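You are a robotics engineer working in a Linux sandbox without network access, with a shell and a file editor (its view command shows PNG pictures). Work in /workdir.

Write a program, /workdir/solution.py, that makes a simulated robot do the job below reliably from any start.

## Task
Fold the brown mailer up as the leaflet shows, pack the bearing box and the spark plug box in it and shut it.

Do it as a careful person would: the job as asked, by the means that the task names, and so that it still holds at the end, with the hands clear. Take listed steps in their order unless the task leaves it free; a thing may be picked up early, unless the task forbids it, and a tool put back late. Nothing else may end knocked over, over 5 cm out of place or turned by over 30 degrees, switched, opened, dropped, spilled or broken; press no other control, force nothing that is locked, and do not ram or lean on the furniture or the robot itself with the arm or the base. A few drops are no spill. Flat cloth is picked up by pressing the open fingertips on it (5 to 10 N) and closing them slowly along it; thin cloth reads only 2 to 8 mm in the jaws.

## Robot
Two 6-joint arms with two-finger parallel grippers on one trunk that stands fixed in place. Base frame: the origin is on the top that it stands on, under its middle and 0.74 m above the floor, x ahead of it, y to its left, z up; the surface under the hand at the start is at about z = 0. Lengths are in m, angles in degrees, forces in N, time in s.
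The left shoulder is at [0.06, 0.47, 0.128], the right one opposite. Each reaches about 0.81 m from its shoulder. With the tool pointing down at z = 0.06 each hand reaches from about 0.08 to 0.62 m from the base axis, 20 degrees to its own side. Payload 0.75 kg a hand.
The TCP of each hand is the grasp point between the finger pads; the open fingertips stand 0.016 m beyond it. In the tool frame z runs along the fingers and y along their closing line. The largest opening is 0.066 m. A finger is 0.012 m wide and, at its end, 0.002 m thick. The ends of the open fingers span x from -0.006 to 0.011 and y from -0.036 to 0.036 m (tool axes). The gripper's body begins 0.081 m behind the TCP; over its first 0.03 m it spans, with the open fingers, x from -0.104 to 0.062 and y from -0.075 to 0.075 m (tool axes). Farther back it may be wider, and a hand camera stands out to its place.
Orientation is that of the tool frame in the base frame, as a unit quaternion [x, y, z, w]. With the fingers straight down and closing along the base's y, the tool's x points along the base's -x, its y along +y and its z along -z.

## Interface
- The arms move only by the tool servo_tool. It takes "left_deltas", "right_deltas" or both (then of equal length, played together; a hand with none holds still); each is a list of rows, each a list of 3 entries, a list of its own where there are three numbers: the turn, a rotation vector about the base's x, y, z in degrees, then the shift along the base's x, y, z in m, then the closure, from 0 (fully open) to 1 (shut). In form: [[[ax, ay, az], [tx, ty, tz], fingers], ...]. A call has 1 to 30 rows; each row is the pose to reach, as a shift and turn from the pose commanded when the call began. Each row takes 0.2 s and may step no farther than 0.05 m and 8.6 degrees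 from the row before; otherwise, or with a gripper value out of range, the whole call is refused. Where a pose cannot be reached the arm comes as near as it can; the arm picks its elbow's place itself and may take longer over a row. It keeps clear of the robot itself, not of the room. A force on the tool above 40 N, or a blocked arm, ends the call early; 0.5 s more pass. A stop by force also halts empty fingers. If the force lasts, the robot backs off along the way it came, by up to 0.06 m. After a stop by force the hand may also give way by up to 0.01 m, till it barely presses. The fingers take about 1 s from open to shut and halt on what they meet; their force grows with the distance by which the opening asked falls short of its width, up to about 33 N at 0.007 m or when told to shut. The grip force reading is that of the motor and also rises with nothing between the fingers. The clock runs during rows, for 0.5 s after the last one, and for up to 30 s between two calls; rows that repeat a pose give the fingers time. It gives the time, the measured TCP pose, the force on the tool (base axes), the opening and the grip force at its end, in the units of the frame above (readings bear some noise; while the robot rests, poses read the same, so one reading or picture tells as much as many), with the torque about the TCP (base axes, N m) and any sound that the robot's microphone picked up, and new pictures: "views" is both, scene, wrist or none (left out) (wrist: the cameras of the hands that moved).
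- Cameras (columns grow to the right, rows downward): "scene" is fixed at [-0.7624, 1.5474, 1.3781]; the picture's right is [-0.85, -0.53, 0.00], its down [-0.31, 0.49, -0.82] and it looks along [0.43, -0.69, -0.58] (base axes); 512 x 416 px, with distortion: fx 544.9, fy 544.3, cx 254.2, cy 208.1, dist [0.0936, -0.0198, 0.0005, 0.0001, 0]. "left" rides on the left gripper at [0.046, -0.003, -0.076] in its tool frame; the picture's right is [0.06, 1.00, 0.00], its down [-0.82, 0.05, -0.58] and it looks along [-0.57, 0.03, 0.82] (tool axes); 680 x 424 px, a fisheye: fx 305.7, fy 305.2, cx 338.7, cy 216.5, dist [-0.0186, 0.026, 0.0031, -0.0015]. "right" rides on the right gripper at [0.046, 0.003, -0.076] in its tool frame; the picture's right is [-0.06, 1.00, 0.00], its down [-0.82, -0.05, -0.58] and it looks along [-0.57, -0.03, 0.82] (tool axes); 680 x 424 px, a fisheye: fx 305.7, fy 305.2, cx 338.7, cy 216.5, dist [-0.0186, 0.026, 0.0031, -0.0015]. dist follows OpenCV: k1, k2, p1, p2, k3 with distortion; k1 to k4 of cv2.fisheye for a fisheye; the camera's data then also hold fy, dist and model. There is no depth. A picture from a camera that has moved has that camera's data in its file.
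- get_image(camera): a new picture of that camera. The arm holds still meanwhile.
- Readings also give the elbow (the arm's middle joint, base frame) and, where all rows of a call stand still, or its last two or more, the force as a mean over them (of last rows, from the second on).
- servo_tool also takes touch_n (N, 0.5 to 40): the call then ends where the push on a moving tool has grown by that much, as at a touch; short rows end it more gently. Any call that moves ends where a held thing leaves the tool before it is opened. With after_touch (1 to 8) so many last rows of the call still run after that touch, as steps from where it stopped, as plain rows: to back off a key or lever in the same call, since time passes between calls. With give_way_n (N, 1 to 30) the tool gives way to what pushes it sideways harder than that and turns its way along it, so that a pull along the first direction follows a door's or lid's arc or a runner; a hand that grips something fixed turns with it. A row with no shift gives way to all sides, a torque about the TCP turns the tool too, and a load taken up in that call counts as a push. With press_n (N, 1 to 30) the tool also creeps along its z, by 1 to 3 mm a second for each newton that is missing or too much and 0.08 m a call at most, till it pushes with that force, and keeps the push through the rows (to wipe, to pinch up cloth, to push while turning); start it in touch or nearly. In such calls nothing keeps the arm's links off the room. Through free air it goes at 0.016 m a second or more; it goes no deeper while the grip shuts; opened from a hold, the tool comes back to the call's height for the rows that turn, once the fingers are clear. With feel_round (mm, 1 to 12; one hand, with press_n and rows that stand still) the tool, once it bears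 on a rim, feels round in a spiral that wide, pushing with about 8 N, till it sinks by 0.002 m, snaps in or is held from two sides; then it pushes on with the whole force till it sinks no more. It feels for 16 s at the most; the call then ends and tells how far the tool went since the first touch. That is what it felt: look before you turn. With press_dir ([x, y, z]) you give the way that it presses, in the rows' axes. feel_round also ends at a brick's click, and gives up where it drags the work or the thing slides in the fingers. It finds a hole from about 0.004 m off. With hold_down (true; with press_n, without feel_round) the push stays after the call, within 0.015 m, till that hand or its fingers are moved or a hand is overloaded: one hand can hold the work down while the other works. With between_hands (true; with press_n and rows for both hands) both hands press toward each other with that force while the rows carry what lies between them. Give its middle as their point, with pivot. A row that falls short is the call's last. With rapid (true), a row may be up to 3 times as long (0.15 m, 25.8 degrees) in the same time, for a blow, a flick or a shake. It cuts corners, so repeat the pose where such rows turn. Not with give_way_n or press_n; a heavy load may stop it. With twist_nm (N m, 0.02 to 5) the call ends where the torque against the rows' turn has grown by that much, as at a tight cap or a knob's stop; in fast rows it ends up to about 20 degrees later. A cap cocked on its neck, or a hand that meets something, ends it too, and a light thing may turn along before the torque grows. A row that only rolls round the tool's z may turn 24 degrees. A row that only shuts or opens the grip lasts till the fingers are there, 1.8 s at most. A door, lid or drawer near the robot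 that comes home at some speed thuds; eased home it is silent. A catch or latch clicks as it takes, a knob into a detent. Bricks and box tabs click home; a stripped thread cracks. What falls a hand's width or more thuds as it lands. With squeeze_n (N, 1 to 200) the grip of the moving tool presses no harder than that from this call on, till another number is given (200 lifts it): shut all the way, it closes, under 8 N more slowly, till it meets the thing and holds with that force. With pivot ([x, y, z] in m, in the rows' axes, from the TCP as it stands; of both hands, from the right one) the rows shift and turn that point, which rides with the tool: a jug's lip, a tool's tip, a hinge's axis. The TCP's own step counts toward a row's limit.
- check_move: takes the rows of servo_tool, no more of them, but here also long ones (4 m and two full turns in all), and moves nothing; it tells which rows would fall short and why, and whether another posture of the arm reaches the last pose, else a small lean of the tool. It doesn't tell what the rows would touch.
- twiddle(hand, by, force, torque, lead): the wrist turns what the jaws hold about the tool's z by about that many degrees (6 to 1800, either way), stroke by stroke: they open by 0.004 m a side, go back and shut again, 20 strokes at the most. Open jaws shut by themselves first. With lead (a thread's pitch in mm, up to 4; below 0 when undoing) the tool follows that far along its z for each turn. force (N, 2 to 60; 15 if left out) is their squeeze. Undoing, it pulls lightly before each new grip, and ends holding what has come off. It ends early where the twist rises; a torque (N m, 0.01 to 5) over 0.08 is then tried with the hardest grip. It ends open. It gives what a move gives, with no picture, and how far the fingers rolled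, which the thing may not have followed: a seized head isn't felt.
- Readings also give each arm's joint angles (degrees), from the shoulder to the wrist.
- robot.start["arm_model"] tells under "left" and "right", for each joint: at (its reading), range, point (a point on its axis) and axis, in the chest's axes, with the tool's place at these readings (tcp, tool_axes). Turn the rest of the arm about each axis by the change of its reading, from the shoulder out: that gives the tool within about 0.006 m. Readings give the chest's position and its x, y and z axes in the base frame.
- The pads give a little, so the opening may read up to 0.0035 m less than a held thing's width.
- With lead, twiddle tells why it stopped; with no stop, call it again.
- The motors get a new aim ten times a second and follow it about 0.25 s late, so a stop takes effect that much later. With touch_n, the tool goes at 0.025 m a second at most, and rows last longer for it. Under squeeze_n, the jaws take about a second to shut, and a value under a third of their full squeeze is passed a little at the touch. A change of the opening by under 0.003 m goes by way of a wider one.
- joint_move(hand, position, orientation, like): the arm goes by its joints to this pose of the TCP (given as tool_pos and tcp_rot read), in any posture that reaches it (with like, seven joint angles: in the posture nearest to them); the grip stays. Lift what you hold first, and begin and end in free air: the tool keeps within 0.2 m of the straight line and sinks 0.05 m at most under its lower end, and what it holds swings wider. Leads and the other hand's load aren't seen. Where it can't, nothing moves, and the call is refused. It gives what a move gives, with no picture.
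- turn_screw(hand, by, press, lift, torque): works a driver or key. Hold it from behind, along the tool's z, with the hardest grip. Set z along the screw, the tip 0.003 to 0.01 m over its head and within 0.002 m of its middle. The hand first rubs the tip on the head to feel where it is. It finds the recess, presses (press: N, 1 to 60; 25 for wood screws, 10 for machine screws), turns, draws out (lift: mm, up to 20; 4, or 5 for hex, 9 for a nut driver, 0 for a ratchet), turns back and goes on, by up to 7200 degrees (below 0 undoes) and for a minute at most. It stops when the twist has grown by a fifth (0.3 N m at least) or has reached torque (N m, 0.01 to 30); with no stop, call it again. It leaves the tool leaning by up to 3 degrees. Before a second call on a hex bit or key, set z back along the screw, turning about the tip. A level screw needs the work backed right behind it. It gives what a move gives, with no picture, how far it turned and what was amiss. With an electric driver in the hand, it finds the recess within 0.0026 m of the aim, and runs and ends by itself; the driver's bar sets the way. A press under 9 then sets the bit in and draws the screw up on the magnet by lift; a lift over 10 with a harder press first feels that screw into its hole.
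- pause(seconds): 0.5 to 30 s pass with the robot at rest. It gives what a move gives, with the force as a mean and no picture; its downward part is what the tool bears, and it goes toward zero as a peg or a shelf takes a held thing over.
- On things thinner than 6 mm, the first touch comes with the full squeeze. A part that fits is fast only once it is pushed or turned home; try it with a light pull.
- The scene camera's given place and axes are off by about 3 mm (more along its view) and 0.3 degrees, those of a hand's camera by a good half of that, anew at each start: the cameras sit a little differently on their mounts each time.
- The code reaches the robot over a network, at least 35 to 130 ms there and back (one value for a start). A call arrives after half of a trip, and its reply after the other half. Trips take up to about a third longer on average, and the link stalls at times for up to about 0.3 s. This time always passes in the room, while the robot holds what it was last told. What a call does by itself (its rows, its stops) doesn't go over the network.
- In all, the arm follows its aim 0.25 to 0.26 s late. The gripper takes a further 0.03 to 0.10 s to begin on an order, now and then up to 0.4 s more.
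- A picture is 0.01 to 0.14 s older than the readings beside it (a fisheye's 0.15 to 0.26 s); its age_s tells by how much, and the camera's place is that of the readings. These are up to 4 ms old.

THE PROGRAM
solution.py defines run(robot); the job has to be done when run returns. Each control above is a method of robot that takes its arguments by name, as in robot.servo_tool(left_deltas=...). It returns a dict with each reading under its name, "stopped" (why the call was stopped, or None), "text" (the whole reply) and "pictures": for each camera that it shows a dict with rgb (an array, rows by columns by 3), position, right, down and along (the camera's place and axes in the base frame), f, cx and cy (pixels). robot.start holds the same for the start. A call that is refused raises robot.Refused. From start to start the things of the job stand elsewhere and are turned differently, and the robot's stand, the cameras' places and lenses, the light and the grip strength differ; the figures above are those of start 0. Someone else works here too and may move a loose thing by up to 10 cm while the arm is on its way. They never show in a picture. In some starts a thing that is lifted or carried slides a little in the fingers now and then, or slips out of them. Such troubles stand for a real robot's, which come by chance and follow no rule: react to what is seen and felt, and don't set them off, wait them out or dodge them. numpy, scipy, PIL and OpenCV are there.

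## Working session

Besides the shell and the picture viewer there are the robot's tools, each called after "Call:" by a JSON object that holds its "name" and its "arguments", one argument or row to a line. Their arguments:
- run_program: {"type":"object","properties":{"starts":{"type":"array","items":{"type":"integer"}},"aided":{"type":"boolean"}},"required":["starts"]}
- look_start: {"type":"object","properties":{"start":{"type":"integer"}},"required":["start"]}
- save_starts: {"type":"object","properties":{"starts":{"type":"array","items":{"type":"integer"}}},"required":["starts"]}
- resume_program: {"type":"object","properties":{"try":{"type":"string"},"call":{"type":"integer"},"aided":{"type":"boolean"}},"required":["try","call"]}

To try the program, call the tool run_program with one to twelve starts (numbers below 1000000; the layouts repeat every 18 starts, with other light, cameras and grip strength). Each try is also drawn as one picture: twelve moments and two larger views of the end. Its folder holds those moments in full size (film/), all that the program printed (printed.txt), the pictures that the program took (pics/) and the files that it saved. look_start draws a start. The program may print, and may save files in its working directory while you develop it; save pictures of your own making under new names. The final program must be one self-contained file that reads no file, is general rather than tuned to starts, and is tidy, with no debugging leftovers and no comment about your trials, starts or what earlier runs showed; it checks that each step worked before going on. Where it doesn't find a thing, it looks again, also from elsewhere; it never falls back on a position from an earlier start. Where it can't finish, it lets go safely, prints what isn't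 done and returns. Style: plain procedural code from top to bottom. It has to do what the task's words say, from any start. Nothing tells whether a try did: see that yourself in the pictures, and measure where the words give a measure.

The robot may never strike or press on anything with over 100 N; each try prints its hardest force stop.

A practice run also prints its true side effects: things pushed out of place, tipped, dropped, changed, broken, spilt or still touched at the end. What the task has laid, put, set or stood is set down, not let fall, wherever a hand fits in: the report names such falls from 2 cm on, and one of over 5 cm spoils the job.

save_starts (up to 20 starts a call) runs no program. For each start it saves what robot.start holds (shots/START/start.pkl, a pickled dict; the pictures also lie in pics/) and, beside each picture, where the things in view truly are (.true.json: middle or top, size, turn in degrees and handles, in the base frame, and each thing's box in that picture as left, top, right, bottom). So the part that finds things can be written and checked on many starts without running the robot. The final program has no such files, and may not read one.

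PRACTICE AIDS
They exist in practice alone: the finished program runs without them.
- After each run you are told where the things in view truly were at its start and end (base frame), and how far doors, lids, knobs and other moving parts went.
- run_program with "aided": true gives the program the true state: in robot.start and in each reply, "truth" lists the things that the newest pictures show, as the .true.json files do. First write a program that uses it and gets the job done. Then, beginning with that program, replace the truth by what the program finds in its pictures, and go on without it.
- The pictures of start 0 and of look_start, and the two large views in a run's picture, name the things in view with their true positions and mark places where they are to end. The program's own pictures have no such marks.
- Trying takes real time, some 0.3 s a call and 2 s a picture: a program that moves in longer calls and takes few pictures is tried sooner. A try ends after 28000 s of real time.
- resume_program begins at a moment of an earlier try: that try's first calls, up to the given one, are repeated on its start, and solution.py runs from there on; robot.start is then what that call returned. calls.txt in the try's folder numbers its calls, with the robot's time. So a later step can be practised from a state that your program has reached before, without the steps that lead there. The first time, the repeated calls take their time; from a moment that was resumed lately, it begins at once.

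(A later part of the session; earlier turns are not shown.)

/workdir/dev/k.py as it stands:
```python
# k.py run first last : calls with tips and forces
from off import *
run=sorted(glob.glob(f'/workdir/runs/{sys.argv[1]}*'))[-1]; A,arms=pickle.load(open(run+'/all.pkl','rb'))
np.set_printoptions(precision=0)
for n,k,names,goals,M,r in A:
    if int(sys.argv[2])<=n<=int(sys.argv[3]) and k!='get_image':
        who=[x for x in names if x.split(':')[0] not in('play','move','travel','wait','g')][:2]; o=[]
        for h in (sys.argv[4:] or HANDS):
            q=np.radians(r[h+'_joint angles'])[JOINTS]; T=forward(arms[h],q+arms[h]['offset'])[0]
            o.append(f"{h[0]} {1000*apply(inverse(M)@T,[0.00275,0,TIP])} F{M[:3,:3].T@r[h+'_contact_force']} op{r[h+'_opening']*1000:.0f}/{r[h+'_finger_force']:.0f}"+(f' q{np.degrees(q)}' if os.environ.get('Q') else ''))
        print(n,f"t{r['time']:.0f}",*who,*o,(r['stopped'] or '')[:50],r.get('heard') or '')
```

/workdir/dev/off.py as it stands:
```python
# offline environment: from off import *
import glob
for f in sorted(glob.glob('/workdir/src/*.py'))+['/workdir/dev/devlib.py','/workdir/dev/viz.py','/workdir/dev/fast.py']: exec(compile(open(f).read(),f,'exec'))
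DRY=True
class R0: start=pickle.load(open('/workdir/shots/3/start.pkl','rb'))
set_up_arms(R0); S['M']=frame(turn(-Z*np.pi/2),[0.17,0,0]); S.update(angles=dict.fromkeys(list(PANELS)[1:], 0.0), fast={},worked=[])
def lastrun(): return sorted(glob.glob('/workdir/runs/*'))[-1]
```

Call:
{"name": "run_program", "arguments": {
  "starts": [0,3,4,7,8,12,14,15,16,17],
  "aided": true
}}

```text
start 0: the program ran to its end; ended at 510 s after 206 calls; force stops 0; side effects: none; picture: runs/072_start0/film.png
truly, at the start (base frame, m): brown mailer middle [0.187, 0.042, 0.002], turned -97.0 degrees; bearing box middle [0.244, -0.221, 0.009], turned 7.0 degrees; brown mailer inside top [0.191, 0.041, 0.003], turned -97.0 degrees; spark plug box middle [0.025, 0.25, 0.011], turned 33.0 degrees; brown mailer left back ear middle [0.287, 0.145, 0.002], turned to 0.0 degrees (shut 90.0, open 0.0); brown mailer left lid wing middle [0.374, 0.125, 0.002], turned to 0.0 degrees (shut 90.0, open 0.0); brown mailer right back ear middle [0.259, -0.083, 0.002], turned to 0.0 degrees (shut 90.0, open 0.0); brown mailer left wall top middle [0.207, 0.2, 0.002], turned to 0.0 degrees (shut 90.0, open 0.0); brown mailer left outer wall middle [0.202, 0.166, 0.002], turned to -0.0 degrees (shut 90.0, open 0.0); brown mailer left inner wall middle [0.211, 0.234, 0.002], turned to 0.0 degrees (shut 90.0, open 0.0); brown mailer right lid wing middle [0.348, -0.084, 0.002], turned to 0.0 degrees (shut 90.0, open 0.0); brown mailer right outer wall middle [0.172, -0.082, 0.002], turned to -0.0 degrees (shut 90.0, open 0.0); brown mailer right wall top middle [0.168, -0.117, 0.002], turned to 0.0 degrees (shut 90.0, open 0.0); brown mailer back wall middle [0.275, 0.031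, 0.002], turned to -0.0 degrees (shut 90.0, open 0.0); brown mailer right inner wall middle [0.164, -0.151, 0.002], turned to 0.0 degrees (shut 90.0, open 0.0); brown mailer lid middle [0.361, 0.021, 0.002], turned to -0.0 degrees (shut 90.0, open 0.0)
truly, at the end (base frame, m): brown mailer middle [0.215, 0.064, 0.002], turned -95.0 degrees; bearing box middle [0.206, -0.349, 0.009], turned -91.0 degrees; brown mailer inside top [0.219, 0.064, 0.003], turned -95.0 degrees; spark plug box middle [0.212, 0.342, 0.011], turned 179.0 degrees; brown mailer left front ear middle [0.139, 0.187, 0.002], turned to 0.1 degrees (shut 90.0, open 0.0); brown mailer left outer wall middle [0.226, 0.189, 0.002], turned to 0.6 degrees (shut 90.0, open 0.0); brown mailer left wall top middle [0.229, 0.223, 0.002], turned to -0.1 degrees (shut 90.0, open 0.0); brown mailer left inner wall middle [0.233, 0.258, 0.003], turned to -0.1 degrees (shut 90.0, open 0.0); brown mailer right inner wall middle [0.197, -0.129, 0.002], turned to 0.0 degrees (shut 90.0, open 0.0); brown mailer left back ear middle [0.309, 0.171, 0.013], turned to -0.0 degrees (shut 90.0, open 0.0); brown mailer front wall middle [0.127, 0.072, 0.002], turned to -0.0 degrees (shut 90.0, open 0.0); brown mailer left lid wing middle [0.379, 0.155, 0.064], turned to 0.0 degrees (shut 90.0, open 0.0); brown mailer right wall top middle [0.2, -0.095, 0.002], turned to -0.1 degrees (shut 90.0, open 0.0); brown mailer right outer wall middle [0.203, -0.06, 0.002], turned to 0.4 degrees (shut 90.0, open 0.0); brown mailer back wall middle [0.3, 0.056, 0.014], turned to 22.5 degrees (shut 90.0, open 0.0); brown mailer right front ear middle [0.118, -0.042, 0.002], turned to 0.0 degrees (shut 90.0, open 0.0)
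truly, parts that move: brown mailer left back ear turns from 90 (shut) to 0 (open) degrees: 0 at the start, -0.1 to 0 on the way, -0 at the end; brown mailer left lid wing turns from 90 (shut) to 0 (open) degrees: 0 at the start, 0 to 0.1 on the way, 0 at the end; brown mailer right back ear turns from 90 (shut) to 0 (open) degrees: 0 at the start, 0 to 0 on the way, 0 at the end; brown mailer left wall top turns from 90 (shut) to 0 (open) degrees: 0 at the start, -0.1 to 0 on the way, -0.1 at the end; brown mailer left outer wall turns from 90 (shut) to 0 (open) degrees: -0 at the start, -0 to 0.9 on the way, 0.6 at the end; brown mailer left inner wall turns from 90 (shut) to 0 (open) degrees: 0 at the start, -0.1 to 0 on the way, -0.1 at the end; brown mailer right lid wing turns from 90 (shut) to 0 (open) degrees: 0 at the start, 0 to 9.4 on the way, 1.1 at the end; brown mailer right outer wall turns from 90 (shut) to 0 (open) degrees: -0 at the start, -0 to 0.4 on the way, 0.4 at the end
Not done, with all that follows it: fold the front wall

start 3: the program ran to its end; ended at 493 s after 199 calls; force stops 0; side effects: none; picture: runs/072_start3/film.png
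truly, at the start (base frame, m): brown mailer middle [0.171, 0.003, 0.002], turned -102.0 degrees; bearing box middle [0.237, -0.275, 0.009], turned -1.0 degrees; brown mailer inside top [0.175, 0.003, 0.003], turned -102.0 degrees; spark plug box middle [0.206, 0.303, 0.011], turned 139.0 degrees; brown mailer right lid wing middle [0.32, -0.136, 0.002], turned to 0.0 degrees (shut 90.0, open 0.0); brown mailer lid middle [0.342, -0.033, 0.002], turned to -0.0 degrees (shut 90.0, open 0.0); brown mailer right back ear middle [0.232, -0.127, 0.002], turned to 0.0 degrees (shut 90.0, open 0.0); brown mailer left lid wing middle [0.364, 0.069, 0.002], turned to 0.0 degrees (shut 90.0, open 0.0); brown mailer left back ear middle [0.28, 0.098, 0.002], turned to 0.0 degrees (shut 90.0, open 0.0); brown mailer tuck flap middle [0.423, -0.051, 0.002], turned to -0.0 degrees (shut 90.0, open 0.0); brown mailer back wall middle [0.257, -0.015, 0.002], turned to -0.0 degrees (shut 90.0, open 0.0); mailer leaflet middle [0.55, -0.058, 0.133], turned -97.0 degrees; brown mailer left inner wall middle [0.212, 0.193, 0.002], turned to 0.0 degrees (shut 90.0, open 0.0); brown mailer left wall top middle [0.205, 0.16, 0.002], turned to 0.0 degrees (shut 90.0, open 0.0); brown mailer right outer wall middle [0.145, -0.119, 0.002], turned to -0.0 degrees (shut 90.0, open 0.0); brown mailer left outer wall middle [0.197, 0.126, 0.002], turned to -0.0 degrees (shut 90.0, open 0.0)
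truly, at the end (base frame, m): brown mailer middle [0.204, 0.067, 0.002], turned -93.0 degrees; bearing box middle [0.207, -0.349, 0.009], turned -90.0 degrees; brown mailer inside top [0.208, 0.067, 0.003], turned -93.0 degrees; spark plug box middle [0.209, 0.344, 0.011], turned 180.0 degrees; brown mailer left front ear middle [0.125, 0.187, 0.002], turned to 0.1 degrees (shut 90.0, open 0.0); brown mailer left outer wall middle [0.212, 0.192, 0.002], turned to 0.5 degrees (shut 90.0, open 0.0); brown mailer left wall top middle [0.214, 0.227, 0.002], turned to -0.2 degrees (shut 90.0, open 0.0); brown mailer left inner wall middle [0.216, 0.261, 0.002], turned to 0.0 degrees (shut 90.0, open 0.0); brown mailer left back ear middle [0.293, 0.177, 0.018], turned to 0.0 degrees (shut 90.0, open 0.0); brown mailer right inner wall middle [0.192, -0.127, 0.002], turned to 0.0 degrees (shut 90.0, open 0.0); brown mailer front wall middle [0.117, 0.073, 0.002], turned to 0.0 degrees (shut 90.0, open 0.0); brown mailer left lid wing middle [0.366, 0.163, 0.066], turned to 0.1 degrees (shut 90.0, open 0.0); brown mailer right wall top middle [0.195, -0.092, 0.002], turned to -0.1 degrees (shut 90.0, open 0.0); brown mailer back wall middle [0.287, 0.062, 0.019], turned to 33.5 degrees (shut 90.0, open 0.0); brown mailer right outer wall middle [0.197, -0.058, 0.002], turned to 0.2 degrees (shut 90.0, open 0.0); brown mailer lid middle [0.359, 0.058, 0.066], turned to -0.6 degrees (shut 90.0, open 0.0)
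truly, parts that move: brown mailer right lid wing turns from 90 (shut) to 0 (open) degrees: 0 at the start, -0.1 to 7 on the way, 1 at the end; brown mailer lid turns from 90 (shut) to 0 (open) degrees: -0 at the start, -0.6 to 11 on the way, -0.6 at the end; brown mailer right back ear turns from 90 (shut) to 0 (open) degrees: 0 at the start, 0 to 0.1 on the way, 0.1 at the end; brown mailer left lid wing turns from 90 (shut) to 0 (open) degrees: 0 at the start, 0 to 0.1 on the way, 0.1 at the end; brown mailer left back ear turns from 90 (shut) to 0 (open) degrees: 0 at the start, 0 to 0 on the way, 0 at the end; brown mailer tuck flap turns from 90 (shut) to 0 (open) degrees: -0 at the start, -0 to 0.1 on the way, 0.1 at the end; brown mailer back wall turns from 90 (shut) to 0 (open) degrees: -0 at the start, -0 to 76.5 on the way, 33.5 at the end; brown mailer left inner wall turns from 90 (shut) to 0 (open) degrees: 0 at the start, 0 to 0.5 on the way, 0 at the end
Not done, with all that follows it: fold the front wall

start 4: the program ran to its end; ended at 562 s after 217 calls; force stops 0; side effects: none; picture: runs/072_start4/film.png
truly, at the start (base frame, m): brown mailer middle [0.175, 0.114, 0.002], turned 61.0 degrees; bearing box middle [0.279, 0.446, 0.009], turned -125.0 degrees; brown mailer inside top [0.172, 0.116, 0.003], turned 61.0 degrees; spark plug box middle [0.076, -0.227, 0.011], turned 62.0 degrees; brown mailer right inner wall middle [0.27, 0.283, 0.002], turned to 0.0 degrees (shut 90.0, open 0.0); brown mailer right wall top middle [0.254, 0.253, 0.002], turned to 0.0 degrees (shut 90.0, open 0.0); brown mailer right outer wall middle [0.236, 0.223, 0.002], turned to -0.0 degrees (shut 90.0, open 0.0); brown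 mailer right front ear middle [0.307, 0.172, 0.002], turned to -0.0 degrees (shut 90.0, open 0.0); brown mailer right back ear middle [0.156, 0.257, 0.002], turned to 0.0 degrees (shut 90.0, open 0.0); brown mailer right lid wing middle [0.075, 0.292, 0.002], turned to 0.0 degrees (shut 90.0, open 0.0)
truly, at the end (base frame, m): brown mailer middle [0.212, 0.067, 0.002], turned -92.0 degrees; bearing box middle [0.279, 0.446, 0.009], turned -125.0 degrees; brown mailer inside top [0.216, 0.067, 0.003], turned -92.0 degrees; spark plug box middle [0.212, -0.346, 0.011], turned 0.0 degrees; brown mailer left front ear middle [0.129, 0.185, 0.002], turned to 0.0 degrees (shut 90.0, open 0.0); brown mailer left outer wall middle [0.216, 0.192, 0.002], turned to 0.1 degrees (shut 90.0, open 0.0); brown mailer left wall top middle [0.217, 0.227, 0.002], turned to -0.1 degrees (shut 90.0, open 0.0); brown mailer left inner wall middle [0.218, 0.261, 0.002], turned to 0.0 degrees (shut 90.0, open 0.0); brown mailer left back ear middle [0.298, 0.18, 0.018], turned to 0.2 degrees (shut 90.0, open 0.0); brown mailer right inner wall middle [0.206, -0.127, 0.002], turned to 0.0 degrees (shut 90.0, open 0.0); brown mailer left lid wing middle [0.372, 0.167, 0.065], turned to 0.4 degrees (shut 90.0, open 0.0); brown mailer front wall middle [0.124, 0.07, 0.002], turned to -0.0 degrees (shut 90.0, open 0.0); brown mailer right wall top middle [0.207, -0.092, 0.002], turned to -0.1 degrees (shut 90.0, open 0.0); brown mailer back wall middle [0.295, 0.065, 0.019], turned to 32.5 degrees (shut 90.0, open 0.0); brown mailer right outer wall middle [0.208, -0.058, 0.002], turned to 0.2 degrees (shut 90.0, open 0.0); brown mailer lid middle [0.368, 0.062, 0.064], turned to -0.7 degrees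 (shut 90.0, open 0.0)
truly, parts that move: brown mailer right inner wall turns from 90 (shut) to 0 (open) degrees: 0 at the start, 0 to 0.7 on the way, 0 at the end; brown mailer right wall top turns from 90 (shut) to 0 (open) degrees: 0 at the start, -0.6 to 0 on the way, -0.1 at the end; brown mailer right outer wall turns from 90 (shut) to 0 (open) degrees: -0 at the start, -0.1 to 0.4 on the way, 0.2 at the end; brown mailer right front ear turns from 90 (shut) to 0 (open) degrees: -0 at the start, -0 to 0.3 on the way, 0.2 at the end; brown mailer right back ear turns from 90 (shut) to 0 (open) degrees: 0 at the start, 0 to 0.3 on the way, 0.2 at the end; brown mailer right lid wing turns from 90 (shut) to 0 (open) degrees: 0 at the start, 0 to 7.5 on the way, 1 at the end; brown mailer back wall turns from 90 (shut) to 0 (open) degrees: -0 at the start, -0 to 74.7 on the way, 32.5 at the end; brown mailer lid turns from 90 (shut) to 0 (open) degrees: -0 at the start, -0.7 to 11.9 on the way, -0.7 at the end
Not done, with all that follows it: fold the front wall

start 7: the program ran to its end; ended at 515 s after 201 calls; force stops 0; side effects: none; picture: runs/072_start7/film.png
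truly, at the start (base frame, m): brown mailer middle [0.175, 0.055, 0.002], turned 107.0 degrees; bearing box middle [0.296, 0.347, 0.009], turned -43.0 degrees; brown mailer inside top [0.171, 0.053, 0.003], turned 107.0 degrees; spark plug box middle [0.167, -0.367, 0.011], turned 121.0 degrees; brown mailer left front ear middle [0.291, -0.03, 0.002], turned to -0.0 degrees (shut 90.0, open 0.0); brown mailer left wall top middle [0.222, -0.098, 0.002], turned to 0.0 degrees (shut 90.0, open 0.0); brown mailer left inner wall middle [0.232, -0.131, 0.002], turned to 0.0 degrees (shut 90.0, open 0.0); brown mailer left outer wall middle [0.211, -0.065, 0.002], turned to -0.0 degrees (shut 90.0, open 0.0); brown mailer right front ear middle [0.224, 0.19, 0.002], turned to -0.0 degrees (shut 90.0, open 0.0); brown mailer front wall middle [0.259, 0.08, 0.002], turned to 0.0 degrees (shut 90.0, open 0.0); brown mailer left back ear middle [0.126, -0.081, 0.002], turned to 0.0 degrees (shut 90.0, open 0.0); brown mailer right wall top middle [0.128, 0.207, 0.002], turned to 0.0 degrees (shut 90.0, open 0.0); brown mailer right outer wall middle [0.138, 0.174, 0.002], turned to -0.0 degrees (shut 90.0, open 0.0); brown mailer right inner wall middle [0.118, 0.24, 0.002], turned to 0.0 degrees (shut 90.0, open 0.0); brown mailer back wall middle [0.09, 0.029, 0.002], turned to -0.0 degrees (shut 90.0, open 0.0); brown mailer left lid wing middle [0.038, -0.097, 0.002], turned to 0.0 degrees (shut 90.0, open 0.0)
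truly, at the end (base frame, m): brown mailer middle [0.207, 0.074, 0.002], turned -93.0 degrees; bearing box middle [0.296, 0.347, 0.009], turned -43.0 degrees; brown mailer inside top [0.211, 0.074, 0.003], turned -93.0 degrees; spark plug box middle [0.167, -0.367, 0.011], turned 121.0 degrees; brown mailer left front ear middle [0.127, 0.194, 0.002], turned to 0.0 degrees (shut 90.0, open 0.0); brown mailer left outer wall middle [0.214, 0.199, 0.002], turned to 0.2 degrees (shut 90.0, open 0.0); brown mailer left wall top middle [0.217, 0.234, 0.002], turned to -0.1 degrees (shut 90.0, open 0.0); brown mailer left inner wall middle [0.219, 0.268, 0.002], turned to -0.0 degrees (shut 90.0, open 0.0); brown mailer right inner wall middle [0.195, -0.119, 0.002], turned to 0.0 degrees (shut 90.0, open 0.0); brown mailer left back ear middle [0.297, 0.184, 0.014], turned to 0.2 degrees (shut 90.0, open 0.0); brown mailer front wall middle [0.119, 0.08, 0.002], turned to -0.0 degrees (shut 90.0, open 0.0); brown mailer left lid wing middle [0.367, 0.17, 0.065], turned to 0.2 degrees (shut 90.0, open 0.0); brown mailer right wall top middle [0.197, -0.085, 0.002], turned to -0.1 degrees (shut 90.0, open 0.0); brown mailer right outer wall middle [0.199, -0.05, 0.002], turned to 0.5 degrees (shut 90.0, open 0.0); brown mailer back wall middle [0.292, 0.069, 0.015], turned to 24.8 degrees (shut 90.0, open 0.0); brown mailer lid middle [0.361, 0.065, 0.065], turned to 17.7 degrees (shut 90.0, open 0.0)
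truly, parts that move: brown mailer left front ear turns from 90 (shut) to 0 (open) degrees: -0 at the start, -0.1 to 0.3 on the way, 0 at the end; brown mailer left wall top turns from 90 (shut) to 0 (open) degrees: 0 at the start, -0.2 to 0 on the way, -0.1 at the end; brown mailer left inner wall turns from 90 (shut) to 0 (open) degrees: 0 at the start, 0 to 0.3 on the way, -0 at the end; brown mailer left outer wall turns from 90 (shut) to 0 (open) degrees: -0 at the start, -0.1 to 0.8 on the way, 0.2 at the end; brown mailer right front ear turns from 90 (shut) to 0 (open) degrees: -0 at the start, -0 to 0.3 on the way, 0.3 at the end; brown mailer front wall turns from 90 (shut) to 0 (open) degrees: 0 at the start, 0 to 9 on the way, -0 at the end; brown mailer left back ear turns from 90 (shut) to 0 (open) degrees: 0 at the start, -0.1 to 0.3 on the way, 0.2 at the end; brown mailer right wall top turns from 90 (shut) to 0 (open) degrees: 0 at the start, -0.1 to 0 on the way, -0.1 at the end
Not done, with all that follows it: fold the front wall

start 8: the program ran to its end; ended at 560 s after 226 calls; force stops 1, the hardest at 40 N; side effects: none; picture: runs/072_start8/film.png
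truly, at the start (base frame, m): brown mailer middle [0.155, -0.017, 0.002], turned 119.0 degrees; bearing box middle [0.186, 0.308, 0.009], turned 11.0 degrees; brown mailer inside top [0.151, -0.019, 0.003], turned 119.0 degrees; spark plug box middle [0.136, -0.276, 0.011], turned 136.0 degrees; brown mailer left front ear middle [0.287, -0.075, 0.002], turned to -0.0 degrees (shut 90.0, open 0.0); brown mailer front wall middle [0.231, 0.026, 0.002], turned to 0.0 degrees (shut 90.0, open 0.0); brown mailer left inner wall middle [0.25, -0.186, 0.002], turned to 0.0 degrees (shut 90.0, open 0.0); brown mailer left wall top middle [0.233, -0.156, 0.002], turned to 0.0 degrees (shut 90.0, open 0.0); brown mailer left outer wall middle [0.216, -0.126, 0.002], turned to -0.0 degrees (shut 90.0, open 0.0); brown mailer right front ear middle [0.173, 0.126, 0.002], turned to -0.0 degrees (shut 90.0, open 0.0); brown mailer left back ear middle [0.136, -0.16, 0.002], turned to 0.0 degrees (shut 90.0, open 0.0); brown mailer right outer wall middle [0.093, 0.092, 0.002], turned to -0.0 degrees (shut 90.0, open 0.0); brown mailer right wall top middle [0.076, 0.122, 0.002], turned to 0.0 degrees (shut 90.0, open 0.0); brown mailer back wall middle [0.078, -0.06, 0.002], turned to -0.0 degrees (shut 90.0, open 0.0); brown mailer right inner wall middle [0.059, 0.152, 0.002], turned to 0.0 degrees (shut 90.0, open 0.0); brown mailer left lid wing middle [0.054, -0.195, 0.002], turned to 0.0 degrees (shut 90.0, open 0.0)
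truly, at the end (base frame, m): brown mailer middle [0.206, 0.064, 0.002], turned -93.0 degrees; bearing box middle [0.209, 0.345, 0.009], turned 89.0 degrees; brown mailer inside top [0.21, 0.064, 0.003], turned -93.0 degrees; spark plug box middle [0.203, -0.348, 0.011], turned -1.0 degrees; brown mailer right inner wall middle [0.197, -0.129, 0.002], turned to 0.0 degrees (shut 90.0, open 0.0); brown mailer right wall top middle [0.199, -0.095, 0.002], turned to -0.1 degrees (shut 90.0, open 0.0); brown mailer left front ear middle [0.124, 0.183, 0.002], turned to 0.1 degrees (shut 90.0, open 0.0); brown mailer left outer wall middle [0.211, 0.189, 0.002], turned to 0.3 degrees (shut 90.0, open 0.0); brown mailer right outer wall middle [0.2, -0.06, 0.002], turned to 0.1 degrees (shut 90.0, open 0.0); brown mailer left wall top middle [0.213, 0.224, 0.002], turned to -0.2 degrees (shut 90.0, open 0.0); brown mailer right front ear middle [0.114, -0.047, 0.002], turned to 0.2 degrees (shut 90.0, open 0.0); brown mailer left inner wall middle [0.214, 0.258, 0.002], turned to 0.1 degrees (shut 90.0, open 0.0); brown mailer left back ear middle [0.293, 0.176, 0.018], turned to 0.2 degrees (shut 90.0, open 0.0); brown mailer right back ear middle [0.283, -0.054, 0.018], turned to 0.2 degrees (shut 90.0, open 0.0); brown mailer left lid wing middle [0.366, 0.163, 0.066], turned to 0.2 degrees (shut 90.0, open 0.0); brown mailer front wall middle [0.118, 0.068, 0.002], turned to 0.0 degrees (shut 90.0, open 0.0)
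truly, parts that move: brown mailer left front ear turns from 90 (shut) to 0 (open) degrees: -0 at the start, -0.1 to 0.1 on the way, 0.1 at the end; brown mailer front wall turns from 90 (shut) to 0 (open) degrees: 0 at the start, 0 to 7.3 on the way, 0 at the end; brown mailer left inner wall turns from 90 (shut) to 0 (open) degrees: 0 at the start, 0 to 0.7 on the way, 0.1 at the end; brown mailer left wall top turns from 90 (shut) to 0 (open) degrees: 0 at the start, -0.5 to 0 on the way, -0.2 at the end; brown mailer left outer wall turns from 90 (shut) to 0 (open) degrees: -0 at the start, -0.1 to 0.7 on the way, 0.3 at the end; brown mailer right front ear turns from 90 (shut) to 0 (open) degrees: -0 at the start, -0 to 0.2 on the way, 0.2 at the end; brown mailer left back ear turns from 90 (shut) to 0 (open) degrees: 0 at the start, 0 to 0.3 on the way, 0.2 at the end; brown mailer right outer wall turns from 90 (shut) to 0 (open) degrees: -0 at the start, -0 to 0.2 on the way, 0.1 at the end
fold the front wall: stopped in row 12 (right hand): the force on the tool passed its limit at 40 N (the readings are from after the stop); the commanded pose is now the measured one
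Not done, with all that follows it: fold the front wall

start 12: the program ran to its end; ended at 503 s after 200 calls; force stops 0; side effects: none; picture: runs/072_start12/film.png
truly, at the start (base frame, m): brown mailer middle [0.183, 0.089, 0.002], turned -106.0 degrees; bearing box middle [0.219, -0.258, 0.009], turned 106.0 degrees; brown mailer inside top [0.187, 0.088, 0.003], turned -106.0 degrees; spark plug box middle [0.281, 0.385, 0.011], turned -164.0 degrees; brown mailer right lid wing middle [0.322, -0.061, 0.002], turned to 0.0 degrees (shut 90.0, open 0.0); brown mailer lid middle [0.351, 0.04, 0.002], turned to -0.0 degrees (shut 90.0, open 0.0); brown mailer tuck flap middle [0.43, 0.017, 0.002], turned to -0.0 degrees (shut 90.0, open 0.0); brown mailer back wall middle [0.268, 0.065, 0.002], turned to -0.0 degrees (shut 90.0, open 0.0); brown mailer right back ear middle [0.234, -0.045, 0.002], turned to 0.0 degrees (shut 90.0, open 0.0); mailer leaflet middle [0.564, -0.034, 0.133], turned -97.0 degrees; brown mailer left lid wing middle [0.38, 0.141, 0.002], turned to 0.0 degrees (shut 90.0, open 0.0); brown mailer left back ear middle [0.298, 0.175, 0.002], turned to 0.0 degrees (shut 90.0, open 0.0); brown mailer right outer wall middle [0.148, -0.031, 0.002], turned to -0.0 degrees (shut 90.0, open 0.0); brown mailer right wall top middle [0.139, -0.064, 0.002], turned to 0.0 degrees (shut 90.0, open 0.0); brown mailer left inner wall middle [0.237, 0.276, 0.002], turned to 0.0 degrees (shut 90.0, open 0.0); brown mailer right inner wall middle [0.129, -0.097, 0.002], turned to 0.0 degrees (shut 90.0, open 0.0)
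truly, at the end (base frame, m): brown mailer middle [0.206, 0.07, 0.002], turned -95.0 degrees; bearing box middle [0.207, -0.345, 0.009], turned 90.0 degrees; brown mailer inside top [0.21, 0.07, 0.003], turned -95.0 degrees; spark plug box middle [0.281, 0.385, 0.011], turned -164.0 degrees; brown mailer left front ear middle [0.13, 0.192, 0.002], turned to 0.2 degrees (shut 90.0, open 0.0); brown mailer left outer wall middle [0.218, 0.194, 0.002], turned to 0.6 degrees (shut 90.0, open 0.0); brown mailer left wall top middle [0.221, 0.229, 0.002], turned to -0.2 degrees (shut 90.0, open 0.0); brown mailer left inner wall middle [0.224, 0.263, 0.003], turned to 0.0 degrees (shut 90.0, open 0.0); brown mailer right inner wall middle [0.188, -0.123, 0.002], turned to 0.1 degrees (shut 90.0, open 0.0); brown mailer left back ear middle [0.298, 0.177, 0.018], turned to 0.0 degrees (shut 90.0, open 0.0); brown mailer front wall middle [0.118, 0.078, 0.002], turned to 0.0 degrees (shut 90.0, open 0.0); brown mailer right wall top middle [0.191, -0.089, 0.002], turned to -0.1 degrees (shut 90.0, open 0.0); brown mailer left lid wing middle [0.371, 0.16, 0.066], turned to 0.0 degrees (shut 90.0, open 0.0); brown mailer right outer wall middle [0.194, -0.055, 0.002], turned to 0.1 degrees (shut 90.0, open 0.0); brown mailer back wall middle [0.288, 0.062, 0.019], turned to 33.1 degrees (shut 90.0, open 0.0); brown mailer right back ear middle [0.276, -0.052, 0.018], turned to 0.1 degrees (shut 90.0, open 0.0)
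truly, parts that move: brown mailer right lid wing turns from 90 (shut) to 0 (open) degrees: 0 at the start, 0 to 7.1 on the way, 1 at the end; brown mailer lid turns from 90 (shut) to 0 (open) degrees: -0 at the start, -0.8 to 10.5 on the way, -0.7 at the end; brown mailer tuck flap turns from 90 (shut) to 0 (open) degrees: -0 at the start, -0 to 0.3 on the way, 0.2 at the end; brown mailer back wall turns from 90 (shut) to 0 (open) degrees: -0 at the start, -0 to 75.8 on the way, 33.1 at the end; brown mailer right back ear turns from 90 (shut) to 0 (open) degrees: 0 at the start, -0.1 to 0.1 on the way, 0.1 at the end; brown mailer left lid wing turns from 90 (shut) to 0 (open) degrees: 0 at the start, 0 to 0.1 on the way, 0 at the end; brown mailer left back ear turns from 90 (shut) to 0 (open) degrees: 0 at the start, 0 to 0.1 on the way, 0 at the end; brown mailer right outer wall turns from 90 (shut) to 0 (open) degrees: -0 at the start, -0 to 0.2 on the way, 0.1 at the end
Not done, with all that follows it: fold the front wall

start 14: the program ran to its end; ended at 591 s after 233 calls; force stops 0; side effects: none; picture: runs/072_start14/film.png
truly, at the start (base frame, m): brown mailer middle [0.189, 0.072, 0.002], turned 112.0 degrees; bearing box middle [0.281, 0.27, 0.009], turned 163.0 degrees; brown mailer inside top [0.186, 0.07, 0.003], turned 112.0 degrees; spark plug box middle [0.013, -0.234, 0.011], turned 80.0 degrees; brown mailer left front ear middle [0.312, -0.003, 0.002], turned to -0.0 degrees (shut 90.0, open 0.0); brown mailer left wall top middle [0.249, -0.077, 0.002], turned to 0.0 degrees (shut 90.0, open 0.0); brown mailer left inner wall middle [0.261, -0.109, 0.002], turned to 0.0 degrees (shut 90.0, open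 0.0); brown mailer left outer wall middle [0.236, -0.044, 0.002], turned to -0.0 degrees (shut 90.0, open 0.0); brown mailer front wall middle [0.271, 0.104, 0.002], turned to 0.0 degrees (shut 90.0, open 0.0); brown mailer left back ear middle [0.151, -0.067, 0.002], turned to 0.0 degrees (shut 90.0, open 0.0); brown mailer right front ear middle [0.227, 0.211, 0.002], turned to -0.0 degrees (shut 90.0, open 0.0); brown mailer back wall middle [0.107, 0.039, 0.002], turned to -0.0 degrees (shut 90.0, open 0.0); brown mailer left lid wing middle [0.066, -0.091, 0.002], turned to 0.0 degrees (shut 90.0, open 0.0); brown mailer right outer wall middle [0.143, 0.188, 0.002], turned to -0.0 degrees (shut 90.0, open 0.0); brown mailer lid middle [0.027, 0.007, 0.002], turned to -0.0 degrees (shut 90.0, open 0.0); brown mailer right wall top middle [0.13, 0.22, 0.002], turned to 0.0 degrees (shut 90.0, open 0.0)
truly, at the end (base frame, m): brown mailer middle [0.212, 0.071, 0.002], turned -94.0 degrees; bearing box middle [0.214, 0.345, 0.009], turned 179.0 degrees; brown mailer inside top [0.216, 0.071, 0.003], turned -94.0 degrees; spark plug box middle [0.204, -0.348, 0.011], turned -1.0 degrees; brown mailer left front ear middle [0.134, 0.192, 0.002], turned to 0.1 degrees (shut 90.0, open 0.0); brown mailer left outer wall middle [0.221, 0.196, 0.002], turned to 0.5 degrees (shut 90.0, open 0.0); brown mailer left wall top middle [0.224, 0.231, 0.002], turned to -0.1 degrees (shut 90.0, open 0.0); brown mailer left back ear middle [0.302, 0.18, 0.018], turned to 0.2 degrees (shut 90.0, open 0.0); brown mailer left inner wall middle [0.226, 0.265, 0.002], turned to -0.0 degrees (shut 90.0, open 0.0); brown mailer front wall middle [0.125, 0.077, 0.002], turned to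 0.4 degrees (shut 90.0, open 0.0); brown mailer left lid wing middle [0.376, 0.165, 0.065], turned to 0.1 degrees (shut 90.0, open 0.0); brown mailer right inner wall middle [0.198, -0.122, 0.002], turned to 0.0 degrees (shut 90.0, open 0.0); brown mailer right wall top middle [0.201, -0.088, 0.002], turned to -0.1 degrees (shut 90.0, open 0.0); brown mailer back wall middle [0.295, 0.065, 0.019], turned to 32.9 degrees (shut 90.0, open 0.0); brown mailer lid middle [0.368, 0.06, 0.065], turned to -0.8 degrees (shut 90.0, open 0.0); brown mailer right outer wall middle [0.203, -0.053, 0.002], turned to 0.1 degrees (shut 90.0, open 0.0)
truly, parts that move: brown mailer left front ear turns from 90 (shut) to 0 (open) degrees: -0 at the start, -0.1 to 0.3 on the way, 0.1 at the end; brown mailer left wall top turns from 90 (shut) to 0 (open) degrees: 0 at the start, -0.5 to 0 on the way, -0.1 at the end; brown mailer left inner wall turns from 90 (shut) to 0 (open) degrees: 0 at the start, 0 to 0.6 on the way, -0 at the end; brown mailer left outer wall turns from 90 (shut) to 0 (open) degrees: -0 at the start, -0.1 to 0.9 on the way, 0.5 at the end; brown mailer front wall turns from 90 (shut) to 0 (open) degrees: 0 at the start, 0 to 7 on the way, 0.4 at the end; brown mailer left back ear turns from 90 (shut) to 0 (open) degrees: 0 at the start, 0 to 0.3 on the way, 0.2 at the end; brown mailer right front ear turns from 90 (shut) to 0 (open) degrees: -0 at the start, -0 to 0.3 on the way, 0.2 at the end; brown mailer back wall turns from 90 (shut) to 0 (open) degrees: -0 at the start, -0 to 75.4 on the way, 32.9 at the end
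Not done, with all that follows it: fold the front wall

start 15: the program ran to its end; ended at 540 s after 211 calls; force stops 0; side effects: none; picture: runs/072_start15/film.png
truly, at the start (base frame, m): brown mailer middle [0.22, 0.018, 0.002], turned 106.0 degrees; bearing box middle [0.118, 0.352, 0.009], turned -128.0 degrees; brown mailer inside top [0.216, 0.017, 0.003], turned 106.0 degrees; spark plug box middle [0.094, -0.311, 0.011], turned -117.0 degrees; brown mailer right front ear middle [0.272, 0.153, 0.002], turned to -0.0 degrees (shut 90.0, open 0.0); brown mailer front wall middle [0.304, 0.042, 0.002], turned to 0.0 degrees (shut 90.0, open 0.0); brown mailer left outer wall middle [0.254, -0.102, 0.002], turned to -0.0 degrees (shut 90.0, open 0.0); brown mailer left front ear middle [0.335, -0.068, 0.002], turned to -0.0 degrees (shut 90.0, open 0.0); brown mailer left wall top middle [0.264, -0.135, 0.002], turned to 0.0 degrees (shut 90.0, open 0.0); brown mailer left inner wall middle [0.273, -0.168, 0.002], turned to 0.0 degrees (shut 90.0, open 0.0); brown mailer left back ear middle [0.168, -0.116, 0.002], turned to 0.0 degrees (shut 90.0, open 0.0); brown mailer right outer wall middle [0.186, 0.139, 0.002], turned to -0.0 degrees (shut 90.0, open 0.0); brown mailer right wall top middle [0.176, 0.172, 0.002], turned to 0.0 degrees (shut 90.0, open 0.0); brown mailer back wall middle [0.135, -0.006, 0.002], turned to -0.0 degrees (shut 90.0, open 0.0); brown mailer right inner wall middle [0.167, 0.205, 0.002], turned to 0.0 degrees (shut 90.0, open 0.0); brown mailer left lid wing middle [0.081, -0.131, 0.002], turned to 0.0 degrees (shut 90.0, open 0.0)
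truly, at the end (base frame, m): brown mailer middle [0.205, 0.07, 0.002], turned -93.0 degrees; bearing box middle [0.118, 0.352, 0.009], turned -128.0 degrees; brown mailer inside top [0.209, 0.07, 0.003], turned -93.0 degrees; spark plug box middle [0.204, -0.345, 0.011], turned -179.0 degrees; brown mailer left front ear middle [0.124, 0.189, 0.002], turned to 0.1 degrees (shut 90.0, open 0.0); brown mailer left outer wall middle [0.211, 0.195, 0.002], turned to 0.5 degrees (shut 90.0, open 0.0); brown mailer left wall top middle [0.213, 0.23, 0.002], turned to -0.1 degrees (shut 90.0, open 0.0); brown mailer left inner wall middle [0.214, 0.264, 0.002], turned to -0.0 degrees (shut 90.0, open 0.0); brown mailer left back ear middle [0.292, 0.181, 0.018], turned to 0.2 degrees (shut 90.0, open 0.0); brown mailer front wall middle [0.117, 0.074, 0.002], turned to 0.0 degrees (shut 90.0, open 0.0); brown mailer right inner wall middle [0.195, -0.124, 0.002], turned to 0.0 degrees (shut 90.0, open 0.0); brown mailer left lid wing middle [0.366, 0.167, 0.065], turned to 0.3 degrees (shut 90.0, open 0.0); brown mailer right wall top middle [0.197, -0.09, 0.002], turned to -0.1 degrees (shut 90.0, open 0.0); brown mailer back wall middle [0.288, 0.066, 0.019], turned to 32.8 degrees (shut 90.0, open 0.0); brown mailer right outer wall middle [0.199, -0.055, 0.002], turned to 0.0 degrees (shut 90.0, open 0.0); brown mailer lid middle [0.361, 0.062, 0.065], turned to -0.8 degrees (shut 90.0, open 0.0)
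truly, parts that move: brown mailer right front ear turns from 90 (shut) to 0 (open) degrees: -0 at the start, -0 to 0.2 on the way, 0.1 at the end; brown mailer front wall turns from 90 (shut) to 0 (open) degrees: 0 at the start, 0 to 8 on the way, 0 at the end; brown mailer left outer wall turns from 90 (shut) to 0 (open) degrees: -0 at the start, -0.1 to 0.9 on the way, 0.5 at the end; brown mailer left front ear turns from 90 (shut) to 0 (open) degrees: -0 at the start, -0.1 to 0.1 on the way, 0.1 at the end; brown mailer left wall top turns from 90 (shut) to 0 (open) degrees: 0 at the start, -0.5 to 0 on the way, -0.1 at the end; brown mailer left inner wall turns from 90 (shut) to 0 (open) degrees: 0 at the start, 0 to 0.7 on the way, -0 at the end; brown mailer left back ear turns from 90 (shut) to 0 (open) degrees: 0 at the start, 0 to 0.3 on the way, 0.2 at the end; brown mailer right outer wall turns from 90 (shut) to 0 (open) degrees: -0 at the start, -0 to 0.1 on the way, 0 at the end
Not done, with all that follows it: fold the front wall

start 16: the program ran to its end; ended at 574 s after 225 calls; force stops 1, the hardest at 40 N; side effects: none; picture: runs/072_start16/film.png
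truly, at the start (base frame, m): brown mailer middle [0.153, 0.102, 0.002], turned 79.0 degrees; bearing box middle [0.246, 0.348, 0.009], turned -15.0 degrees; brown mailer inside top [0.149, 0.103, 0.003], turned 79.0 degrees; spark plug box middle [0.095, -0.255, 0.011], turned -93.0 degrees; brown mailer left front ear middle [0.216, -0.027, 0.002], turned to -0.0 degrees (shut 90.0, open 0.0); brown mailer front wall middle [0.239, 0.085, 0.002], turned to 0.0 degrees (shut 90.0, open 0.0); brown mailer left outer wall middle [0.129, -0.02, 0.002], turned to -0.0 degrees (shut 90.0, open 0.0); brown mailer left wall top middle [0.122, -0.055, 0.002], turned to 0.0 degrees (shut 90.0, open 0.0); brown mailer right front ear middle [0.26, 0.198, 0.002], turned to -0.0 degrees (shut 90.0, open 0.0); brown mailer left inner wall middle [0.116, -0.088, 0.002], turned to 0.0 degrees (shut 90.0, open 0.0); brown mailer right outer wall middle [0.177, 0.225, 0.002], turned to -0.0 degrees (shut 90.0, open 0.0); brown mailer left back ear middle [0.046, 0.006, 0.002], turned to 0.0 degrees (shut 90.0, open 0.0); brown mailer back wall middle [0.066, 0.119, 0.002], turned to -0.0 degrees (shut 90.0, open 0.0); brown mailer right inner wall middle [0.19, 0.293, 0.002], turned to 0.0 degrees (shut 90.0, open 0.0); brown mailer right wall top middle [0.184, 0.259, 0.002], turned to 0.0 degrees (shut 90.0, open 0.0); brown mailer right back ear middle [0.09, 0.232, 0.002], turned to 0.0 degrees (shut 90.0, open 0.0)
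truly, at the end (base frame, m): brown mailer middle [0.211, 0.069, 0.002], turned -93.0 degrees; bearing box middle [0.246, 0.348, 0.009], turned -15.0 degrees; brown mailer inside top [0.215, 0.069, 0.003], turned -93.0 degrees; spark plug box middle [0.211, -0.344, 0.011], turned -180.0 degrees; brown mailer left front ear middle [0.131, 0.189, 0.002], turned to 0.1 degrees (shut 90.0, open 0.0); brown mailer left outer wall middle [0.218, 0.194, 0.002], turned to 0.5 degrees (shut 90.0, open 0.0); brown mailer left wall top middle [0.22, 0.229, 0.002], turned to -0.1 degrees (shut 90.0, open 0.0); brown mailer left inner wall middle [0.221, 0.263, 0.002], turned to -0.0 degrees (shut 90.0, open 0.0); brown mailer left back ear middle [0.299, 0.18, 0.018], turned to 0.1 degrees (shut 90.0, open 0.0); brown mailer right inner wall middle [0.201, -0.125, 0.002], turned to 0.0 degrees (shut 90.0, open 0.0); brown mailer left lid wing middle [0.372, 0.166, 0.065], turned to 0.3 degrees (shut 90.0, open 0.0); brown mailer front wall middle [0.124, 0.074, 0.002], turned to -0.0 degrees (shut 90.0, open 0.0); brown mailer right wall top middle [0.203, -0.09, 0.002], turned to -0.1 degrees (shut 90.0, open 0.0); brown mailer right outer wall middle [0.205, -0.056, 0.002], turned to 0.1 degrees (shut 90.0, open 0.0); brown mailer back wall middle [0.294, 0.065, 0.019], turned to 33.0 degrees (shut 90.0, open 0.0); brown mailer right front ear middle [0.119, -0.041, 0.002], turned to 0.1 degrees (shut 90.0, open 0.0)
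truly, parts that move: brown mailer left front ear turns from 90 (shut) to 0 (open) degrees: -0 at the start, -0.1 to 0.2 on the way, 0.1 at the end; brown mailer front wall turns from 90 (shut) to 0 (open) degrees: 0 at the start, 0 to 8 on the way, -0 at the end; brown mailer left outer wall turns from 90 (shut) to 0 (open) degrees: -0 at the start, -0 to 0.8 on the way, 0.5 at the end; brown mailer left wall top turns from 90 (shut) to 0 (open) degrees: 0 at the start, -0.4 to 0 on the way, -0.1 at the end; brown mailer right front ear turns from 90 (shut) to 0 (open) degrees: -0 at the start, -0.1 to 0.1 on the way, 0.1 at the end; brown mailer left inner wall turns from 90 (shut) to 0 (open) degrees: 0 at the start, 0 to 0.4 on the way, -0 at the end; brown mailer right outer wall turns from 90 (shut) to 0 (open) degrees: -0 at the start, -0 to 0.2 on the way, 0.1 at the end; brown mailer left back ear turns from 90 (shut) to 0 (open) degrees: 0 at the start, 0 to 0.2 on the way, 0.1 at the end
turn the blank round: stopped in row 19 (left hand): the force on the tool passed its limit at 40 N (the readings are from after the stop); the commanded pose is now the measured one
Not done, with all that follows it: fold the front wall

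start 17: the program ran to its end; ended at 517 s after 204 calls; force stops 0; side effects: none; picture: runs/072_start17/film.png
truly, at the start (base frame, m): brown mailer middle [0.15, -0.007, 0.002], turned -106.0 degrees; bearing box middle [0.041, -0.313, 0.009], turned -63.0 degrees; brown mailer inside top [0.154, -0.008, 0.003], turned -106.0 degrees; spark plug box middle [0.116, 0.295, 0.011], turned 37.0 degrees; brown mailer left lid wing middle [0.346, 0.048, 0.002], turned to 0.0 degrees (shut 90.0, open 0.0); brown mailer right lid wing middle [0.29, -0.155, 0.002], turned to 0.0 degrees (shut 90.0, open 0.0); brown mailer left back ear middle [0.264, 0.081, 0.002], turned to 0.0 degrees (shut 90.0, open 0.0); brown mailer right back ear middle [0.203, -0.141, 0.002], turned to 0.0 degrees (shut 90.0, open 0.0); brown mailer lid middle [0.318, -0.054, 0.002], turned to -0.0 degrees (shut 90.0, open 0.0); brown mailer tuck flap middle [0.398, -0.076, 0.002], turned to -0.0 degrees (shut 90.0, open 0.0); mailer leaflet middle [0.555, 0.0, 0.133], turned -84.0 degrees; brown mailer back wall middle [0.235, -0.031, 0.002], turned to -0.0 degrees (shut 90.0, open 0.0); brown mailer left outer wall middle [0.183, 0.113, 0.002], turned to -0.0 degrees (shut 90.0, open 0.0); brown mailer left wall top middle [0.193, 0.147, 0.002], turned to 0.0 degrees (shut 90.0, open 0.0); brown mailer left inner wall middle [0.202, 0.18, 0.002], turned to 0.0 degrees (shut 90.0, open 0.0); brown mailer right outer wall middle [0.116, -0.128, 0.002], turned to -0.0 degrees (shut 90.0, open 0.0)
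truly, at the end (base frame, m): brown mailer middle [0.201, 0.071, 0.002], turned -90.0 degrees; bearing box middle [0.041, -0.313, 0.009], turned -63.0 degrees; brown mailer inside top [0.205, 0.071, 0.003], turned -90.0 degrees; spark plug box middle [0.198, 0.348, 0.011], turned 180.0 degrees; brown mailer left outer wall middle [0.2, 0.196, 0.002], turned to 0.3 degrees (shut 90.0, open 0.0); brown mailer left front ear middle [0.114, 0.186, 0.002], turned to 0.0 degrees (shut 90.0, open 0.0); brown mailer left wall top middle [0.2, 0.231, 0.002], turned to -0.1 degrees (shut 90.0, open 0.0); brown mailer left back ear middle [0.282, 0.186, 0.018], turned to 0.0 degrees (shut 90.0, open 0.0); brown mailer left inner wall middle [0.2, 0.265, 0.002], turned to 0.0 degrees (shut 90.0, open 0.0); brown mailer left lid wing middle [0.357, 0.177, 0.065], turned to 0.3 degrees (shut 90.0, open 0.0); brown mailer right inner wall middle [0.201, -0.123, 0.002], turned to 0.0 degrees (shut 90.0, open 0.0); brown mailer front wall middle [0.113, 0.071, 0.002], turned to 0.0 degrees (shut 90.0, open 0.0); brown mailer right wall top middle [0.201, -0.089, 0.002], turned to -0.1 degrees (shut 90.0, open 0.0); brown mailer back wall middle [0.284, 0.071, 0.019], turned to 32.8 degrees (shut 90.0, open 0.0); brown mailer lid middle [0.357, 0.072, 0.065], turned to -0.7 degrees (shut 90.0, open 0.0); brown mailer right outer wall middle [0.201, -0.054, 0.002], turned to 0.1 degrees (shut 90.0, open 0.0)
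truly, parts that move: brown mailer left lid wing turns from 90 (shut) to 0 (open) degrees: 0 at the start, 0 to 0.4 on the way, 0.3 at the end; brown mailer right lid wing turns from 90 (shut) to 0 (open) degrees: 0 at the start, -0.1 to 7.7 on the way, 1.1 at the end; brown mailer left back ear turns from 90 (shut) to 0 (open) degrees: 0 at the start, 0 to 0 on the way, 0 at the end; brown mailer right back ear turns from 90 (shut) to 0 (open) degrees: 0 at the start, 0 to 0.2 on the way, 0.1 at the end; brown mailer lid turns from 90 (shut) to 0 (open) degrees: -0 at the start, -0.7 to 11.7 on the way, -0.7 at the end; brown mailer tuck flap turns from 90 (shut) to 0 (open) degrees: -0 at the start, -0 to 0.1 on the way, 0.1 at the end; brown mailer back wall turns from 90 (shut) to 0 (open) degrees: -0 at the start, -0 to 75.4 on the way, 32.8 at the end; brown mailer left outer wall turns from 90 (shut) to 0 (open) degrees: -0 at the start, -0.1 to 0.6 on the way, 0.3 at the end
Not done, with all that follows it: fold the front wall
```

```bash
cd /workdir; for s in 3 14 17; do echo "# $s"; grep -E "\.prise|\.get_u|!!" runs/072_start$s/log.txt | cut -c1-100; done; cd dev; python3 k.py 072_start3 92 110
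```

```text
# 3
      .prise 61 bw edge 6 ahead 0.9 felt 0.3  F -3 17 -2 H 0 -2 21
      .prise 63 bw edge -0 ahead 6.5 felt 0.3  F -1 1 0 H 0 -1 21
      .prise 85 bw edge 6 ahead 0.5 felt 0.3  F -4 16 -2 H -3 -1 18
      .prise 87 bw edge 40 ahead 6.5 felt 0.3  F 4 -3 -2 H -3 -3 18
      .prise 116 fw edge 8 ahead 3.5 felt 2.4  F -1 -10 -5 H -1 2 23
      .prise 118 fw edge 0 ahead 4.9 felt 2.4  F 4 -2 -2 H -1 2 22
      .prise 139 fw edge 10 ahead 4.2 felt 2.4  F 1 -11 -2 H -4 4 22
      .prise 141 fw edge 0 ahead 4.8 felt 2.4  F 3 -2 -1 H -2 2 21
      .prise 161 fw edge 9 ahead 4.0 felt 3.5  F 6 -11 -2 H 2 0 21
      .prise 163 fw edge 0 ahead 5.3 felt 3.5  F 5 1 -3 H 2 2 22
      .prise 182 fw edge 8 ahead 4.9 felt 3.9  F 3 -9 -2 H 12 -2 21
      .prise 184 fw edge 0 ahead 5.0 felt 3.9  F 5 -1 -1 H 9 -1 22
!! Not done, with all that follows it: fold the front wall
# 14
      .prise 97 bw edge 4 ahead 2.7 felt -0.6  F 6 9 -4 H -1 -2 16
      .prise 99 bw edge -0 ahead 6.1 felt -0.6  F 8 -8 -1 H -2 -3 17
      .prise 120 bw edge 6 ahead 1.9 felt 1.2  F -7 18 -1 H -1 -2 17
      .prise 122 bw edge 36 ahead 4.1 felt 1.2  F 1 1 0 H -1 -2 17
      .prise 151 fw edge 7 ahead 2.9 felt 1.9  F 7 -10 -1 H -2 2 23
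      .prise 153 fw edge 0 ahead 5.2 felt 1.9  F 4 -1 -4 H -2 3 23
      .prise 172 fw edge 7 ahead 3.2 felt 2.7  F 3 -12 -4 H 9 -1 24
      .prise 174 fw edge 0 ahead 5.6 felt 2.7  F 4 -1 -1 H 6 1 25
      .prise 194 fw edge 8 ahead 4.3 felt 2.7  F 7 -8 -4 H 7 -1 22
      .prise 196 fw edge 0 ahead 4.1 felt 2.7  F 3 1 -4 H 6 0 22
      .prise 216 fw edge 8 ahead 2.3 felt 2.0  F 4 -10 -4 H -1 3 23
      .prise 218 fw edge 0 ahead 4.5 felt 2.0  F 7 0 -3 H 0 1 23
!! Not done, with all that follows it: fold the front wall
# 17
      .prise 62 bw edge 4 ahead 2.6 felt 2.2  F -10 18 -1 H 0 -1 16
      .prise 64 bw edge 0 ahead 7.4 felt 2.2  F -4 5 1 H -2 -2 18
      .prise 86 bw edge 5 ahead 1.7 felt 0.9  F -10 19 -1 H 1 -1 17
      .prise 88 bw edge 40 ahead 5.2 felt 0.9  F -5 7 2 H 1 -1 16
      .prise 127 fw edge 11 ahead 3.5 felt 3.0  F -4 -9 -4 H -7 5 23
      .prise 129 fw edge 0 ahead 4.5 felt 3.0  F 0 1 -3 H -4 5 22
      .prise 148 fw edge 10 ahead 4.4 felt 2.8  F 0 -9 -3 H 5 -2 21
      .prise 150 fw edge 0 ahead 3.8 felt 2.8  F 3 -1 -2 H -16 10 27
      .get_u 170 fw edge 0 ahead -0.6 felt 0.0  F 6 -3 -4 H 1 0 21
      .get_u 189 fw edge 0 ahead 0.7 felt 0.0  F -1 0 -3 H 3 -1 21
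!! Not done, with all that follows it: fold the front wall
92 t209 step_away:1011 start_back_wall:1165 l [ 8. 11.  6.] F[-2. -1. 18.] op0/19 r [ 94. 184.  90.] F[ 13. -12.  -2.] op64/0  
93 t210 start_back_wall:1166 logged:1717 l [ 8. 11.  6.] F[-1. -2. 18.] op0/19 r [ 92. 183. 140.] F[-14.  13.   2.] op64/0  
94 t213 let_go:989 start_back_wall:1167 l [ 7. 12. 10.] F[ 9. -1. -2.] op0/19 r [ 93. 182. 140.] F[-12.  11.   2.] op64/0  
95 t215 let_go:990 start_back_wall:1167 l [-21. -32.  98.] F[11. -2.  2.] op0/18 r [ 92. 183. 140.] F[-11.  11.   0.] op64/0  
96 t221 take_pictures:820 look:833 l [-131.   23.  180.] F[7. 3. 5.] op66/0 r [215.  37. 188.] F[-6.  2.  0.] op64/0  
99 t227 slide_blank:1086 place:1102 l [-118.  -84.   61.] F[ 1.  0. -1.] op0/19 r [205.   1.  62.] F[ 3.  1. -1.] op0/19  
100 t229 go:1084 slide_blank:1087 l [-119.  -85.   13.] F[-3.  0. -0.] op0/19 r [207.  -1.  14.] F[2. 1. 0.] op0/19  
101 t231 go:1084 slide_blank:1088 l [-122.  -84.    4.] F[-1.  0. 14.] op0/18 r [211.  -1.   2.] F[ 8. -2.  3.] op0/19  
102 t235 go:1084 slide_blank:1089 l [-140.   10.    4.] F[-3. -1. 13.] op0/19 r [185. 100.   3.] F[-3. -2.  7.] op0/18  
103 t236 go:1084 slide_blank:1090 l [-137.   11.   16.] F[ 5. -0.  0.] op0/19 r [184. 103.  14.] F[-6.  2. -3.] op0/19  
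104 t238 go:1084 slide_blank:1091 l [-138.   14.   60.] F[ 1.  0. -3.] op0/19 r [186. 103.  57.] F[-3.  2. -4.] op0/20  
105 t243 take_pictures:820 look:833 l [-117.  -46.  180.] F[ 1. -0. -0.] op66/0 r [231. -46. 195.] F[-6.  3.  3.] op66/0  
108 t249 hold_down:973 raise_front_wall:1173 l [-119.  -29.  181.] F[ 1. -1. -0.] op66/0 r [-9. 52. 96.] F[11. -6. -3.] op0/19  
109 t251 hold_down:974 raise_front_wall:1173 l [-119.  -29.  181.] F[1. 1. 0.] op66/0 r [-44.  31.  15.] F[ 1. -1.  1.] op0/18  
110 t252 settle:303 hold_down:975 l [-119.  -29.  181.] F[ 1.  1. -1.] op66/0 r [-43.  30.  14.] F[ 5. -2.  0.] op0/19  
```

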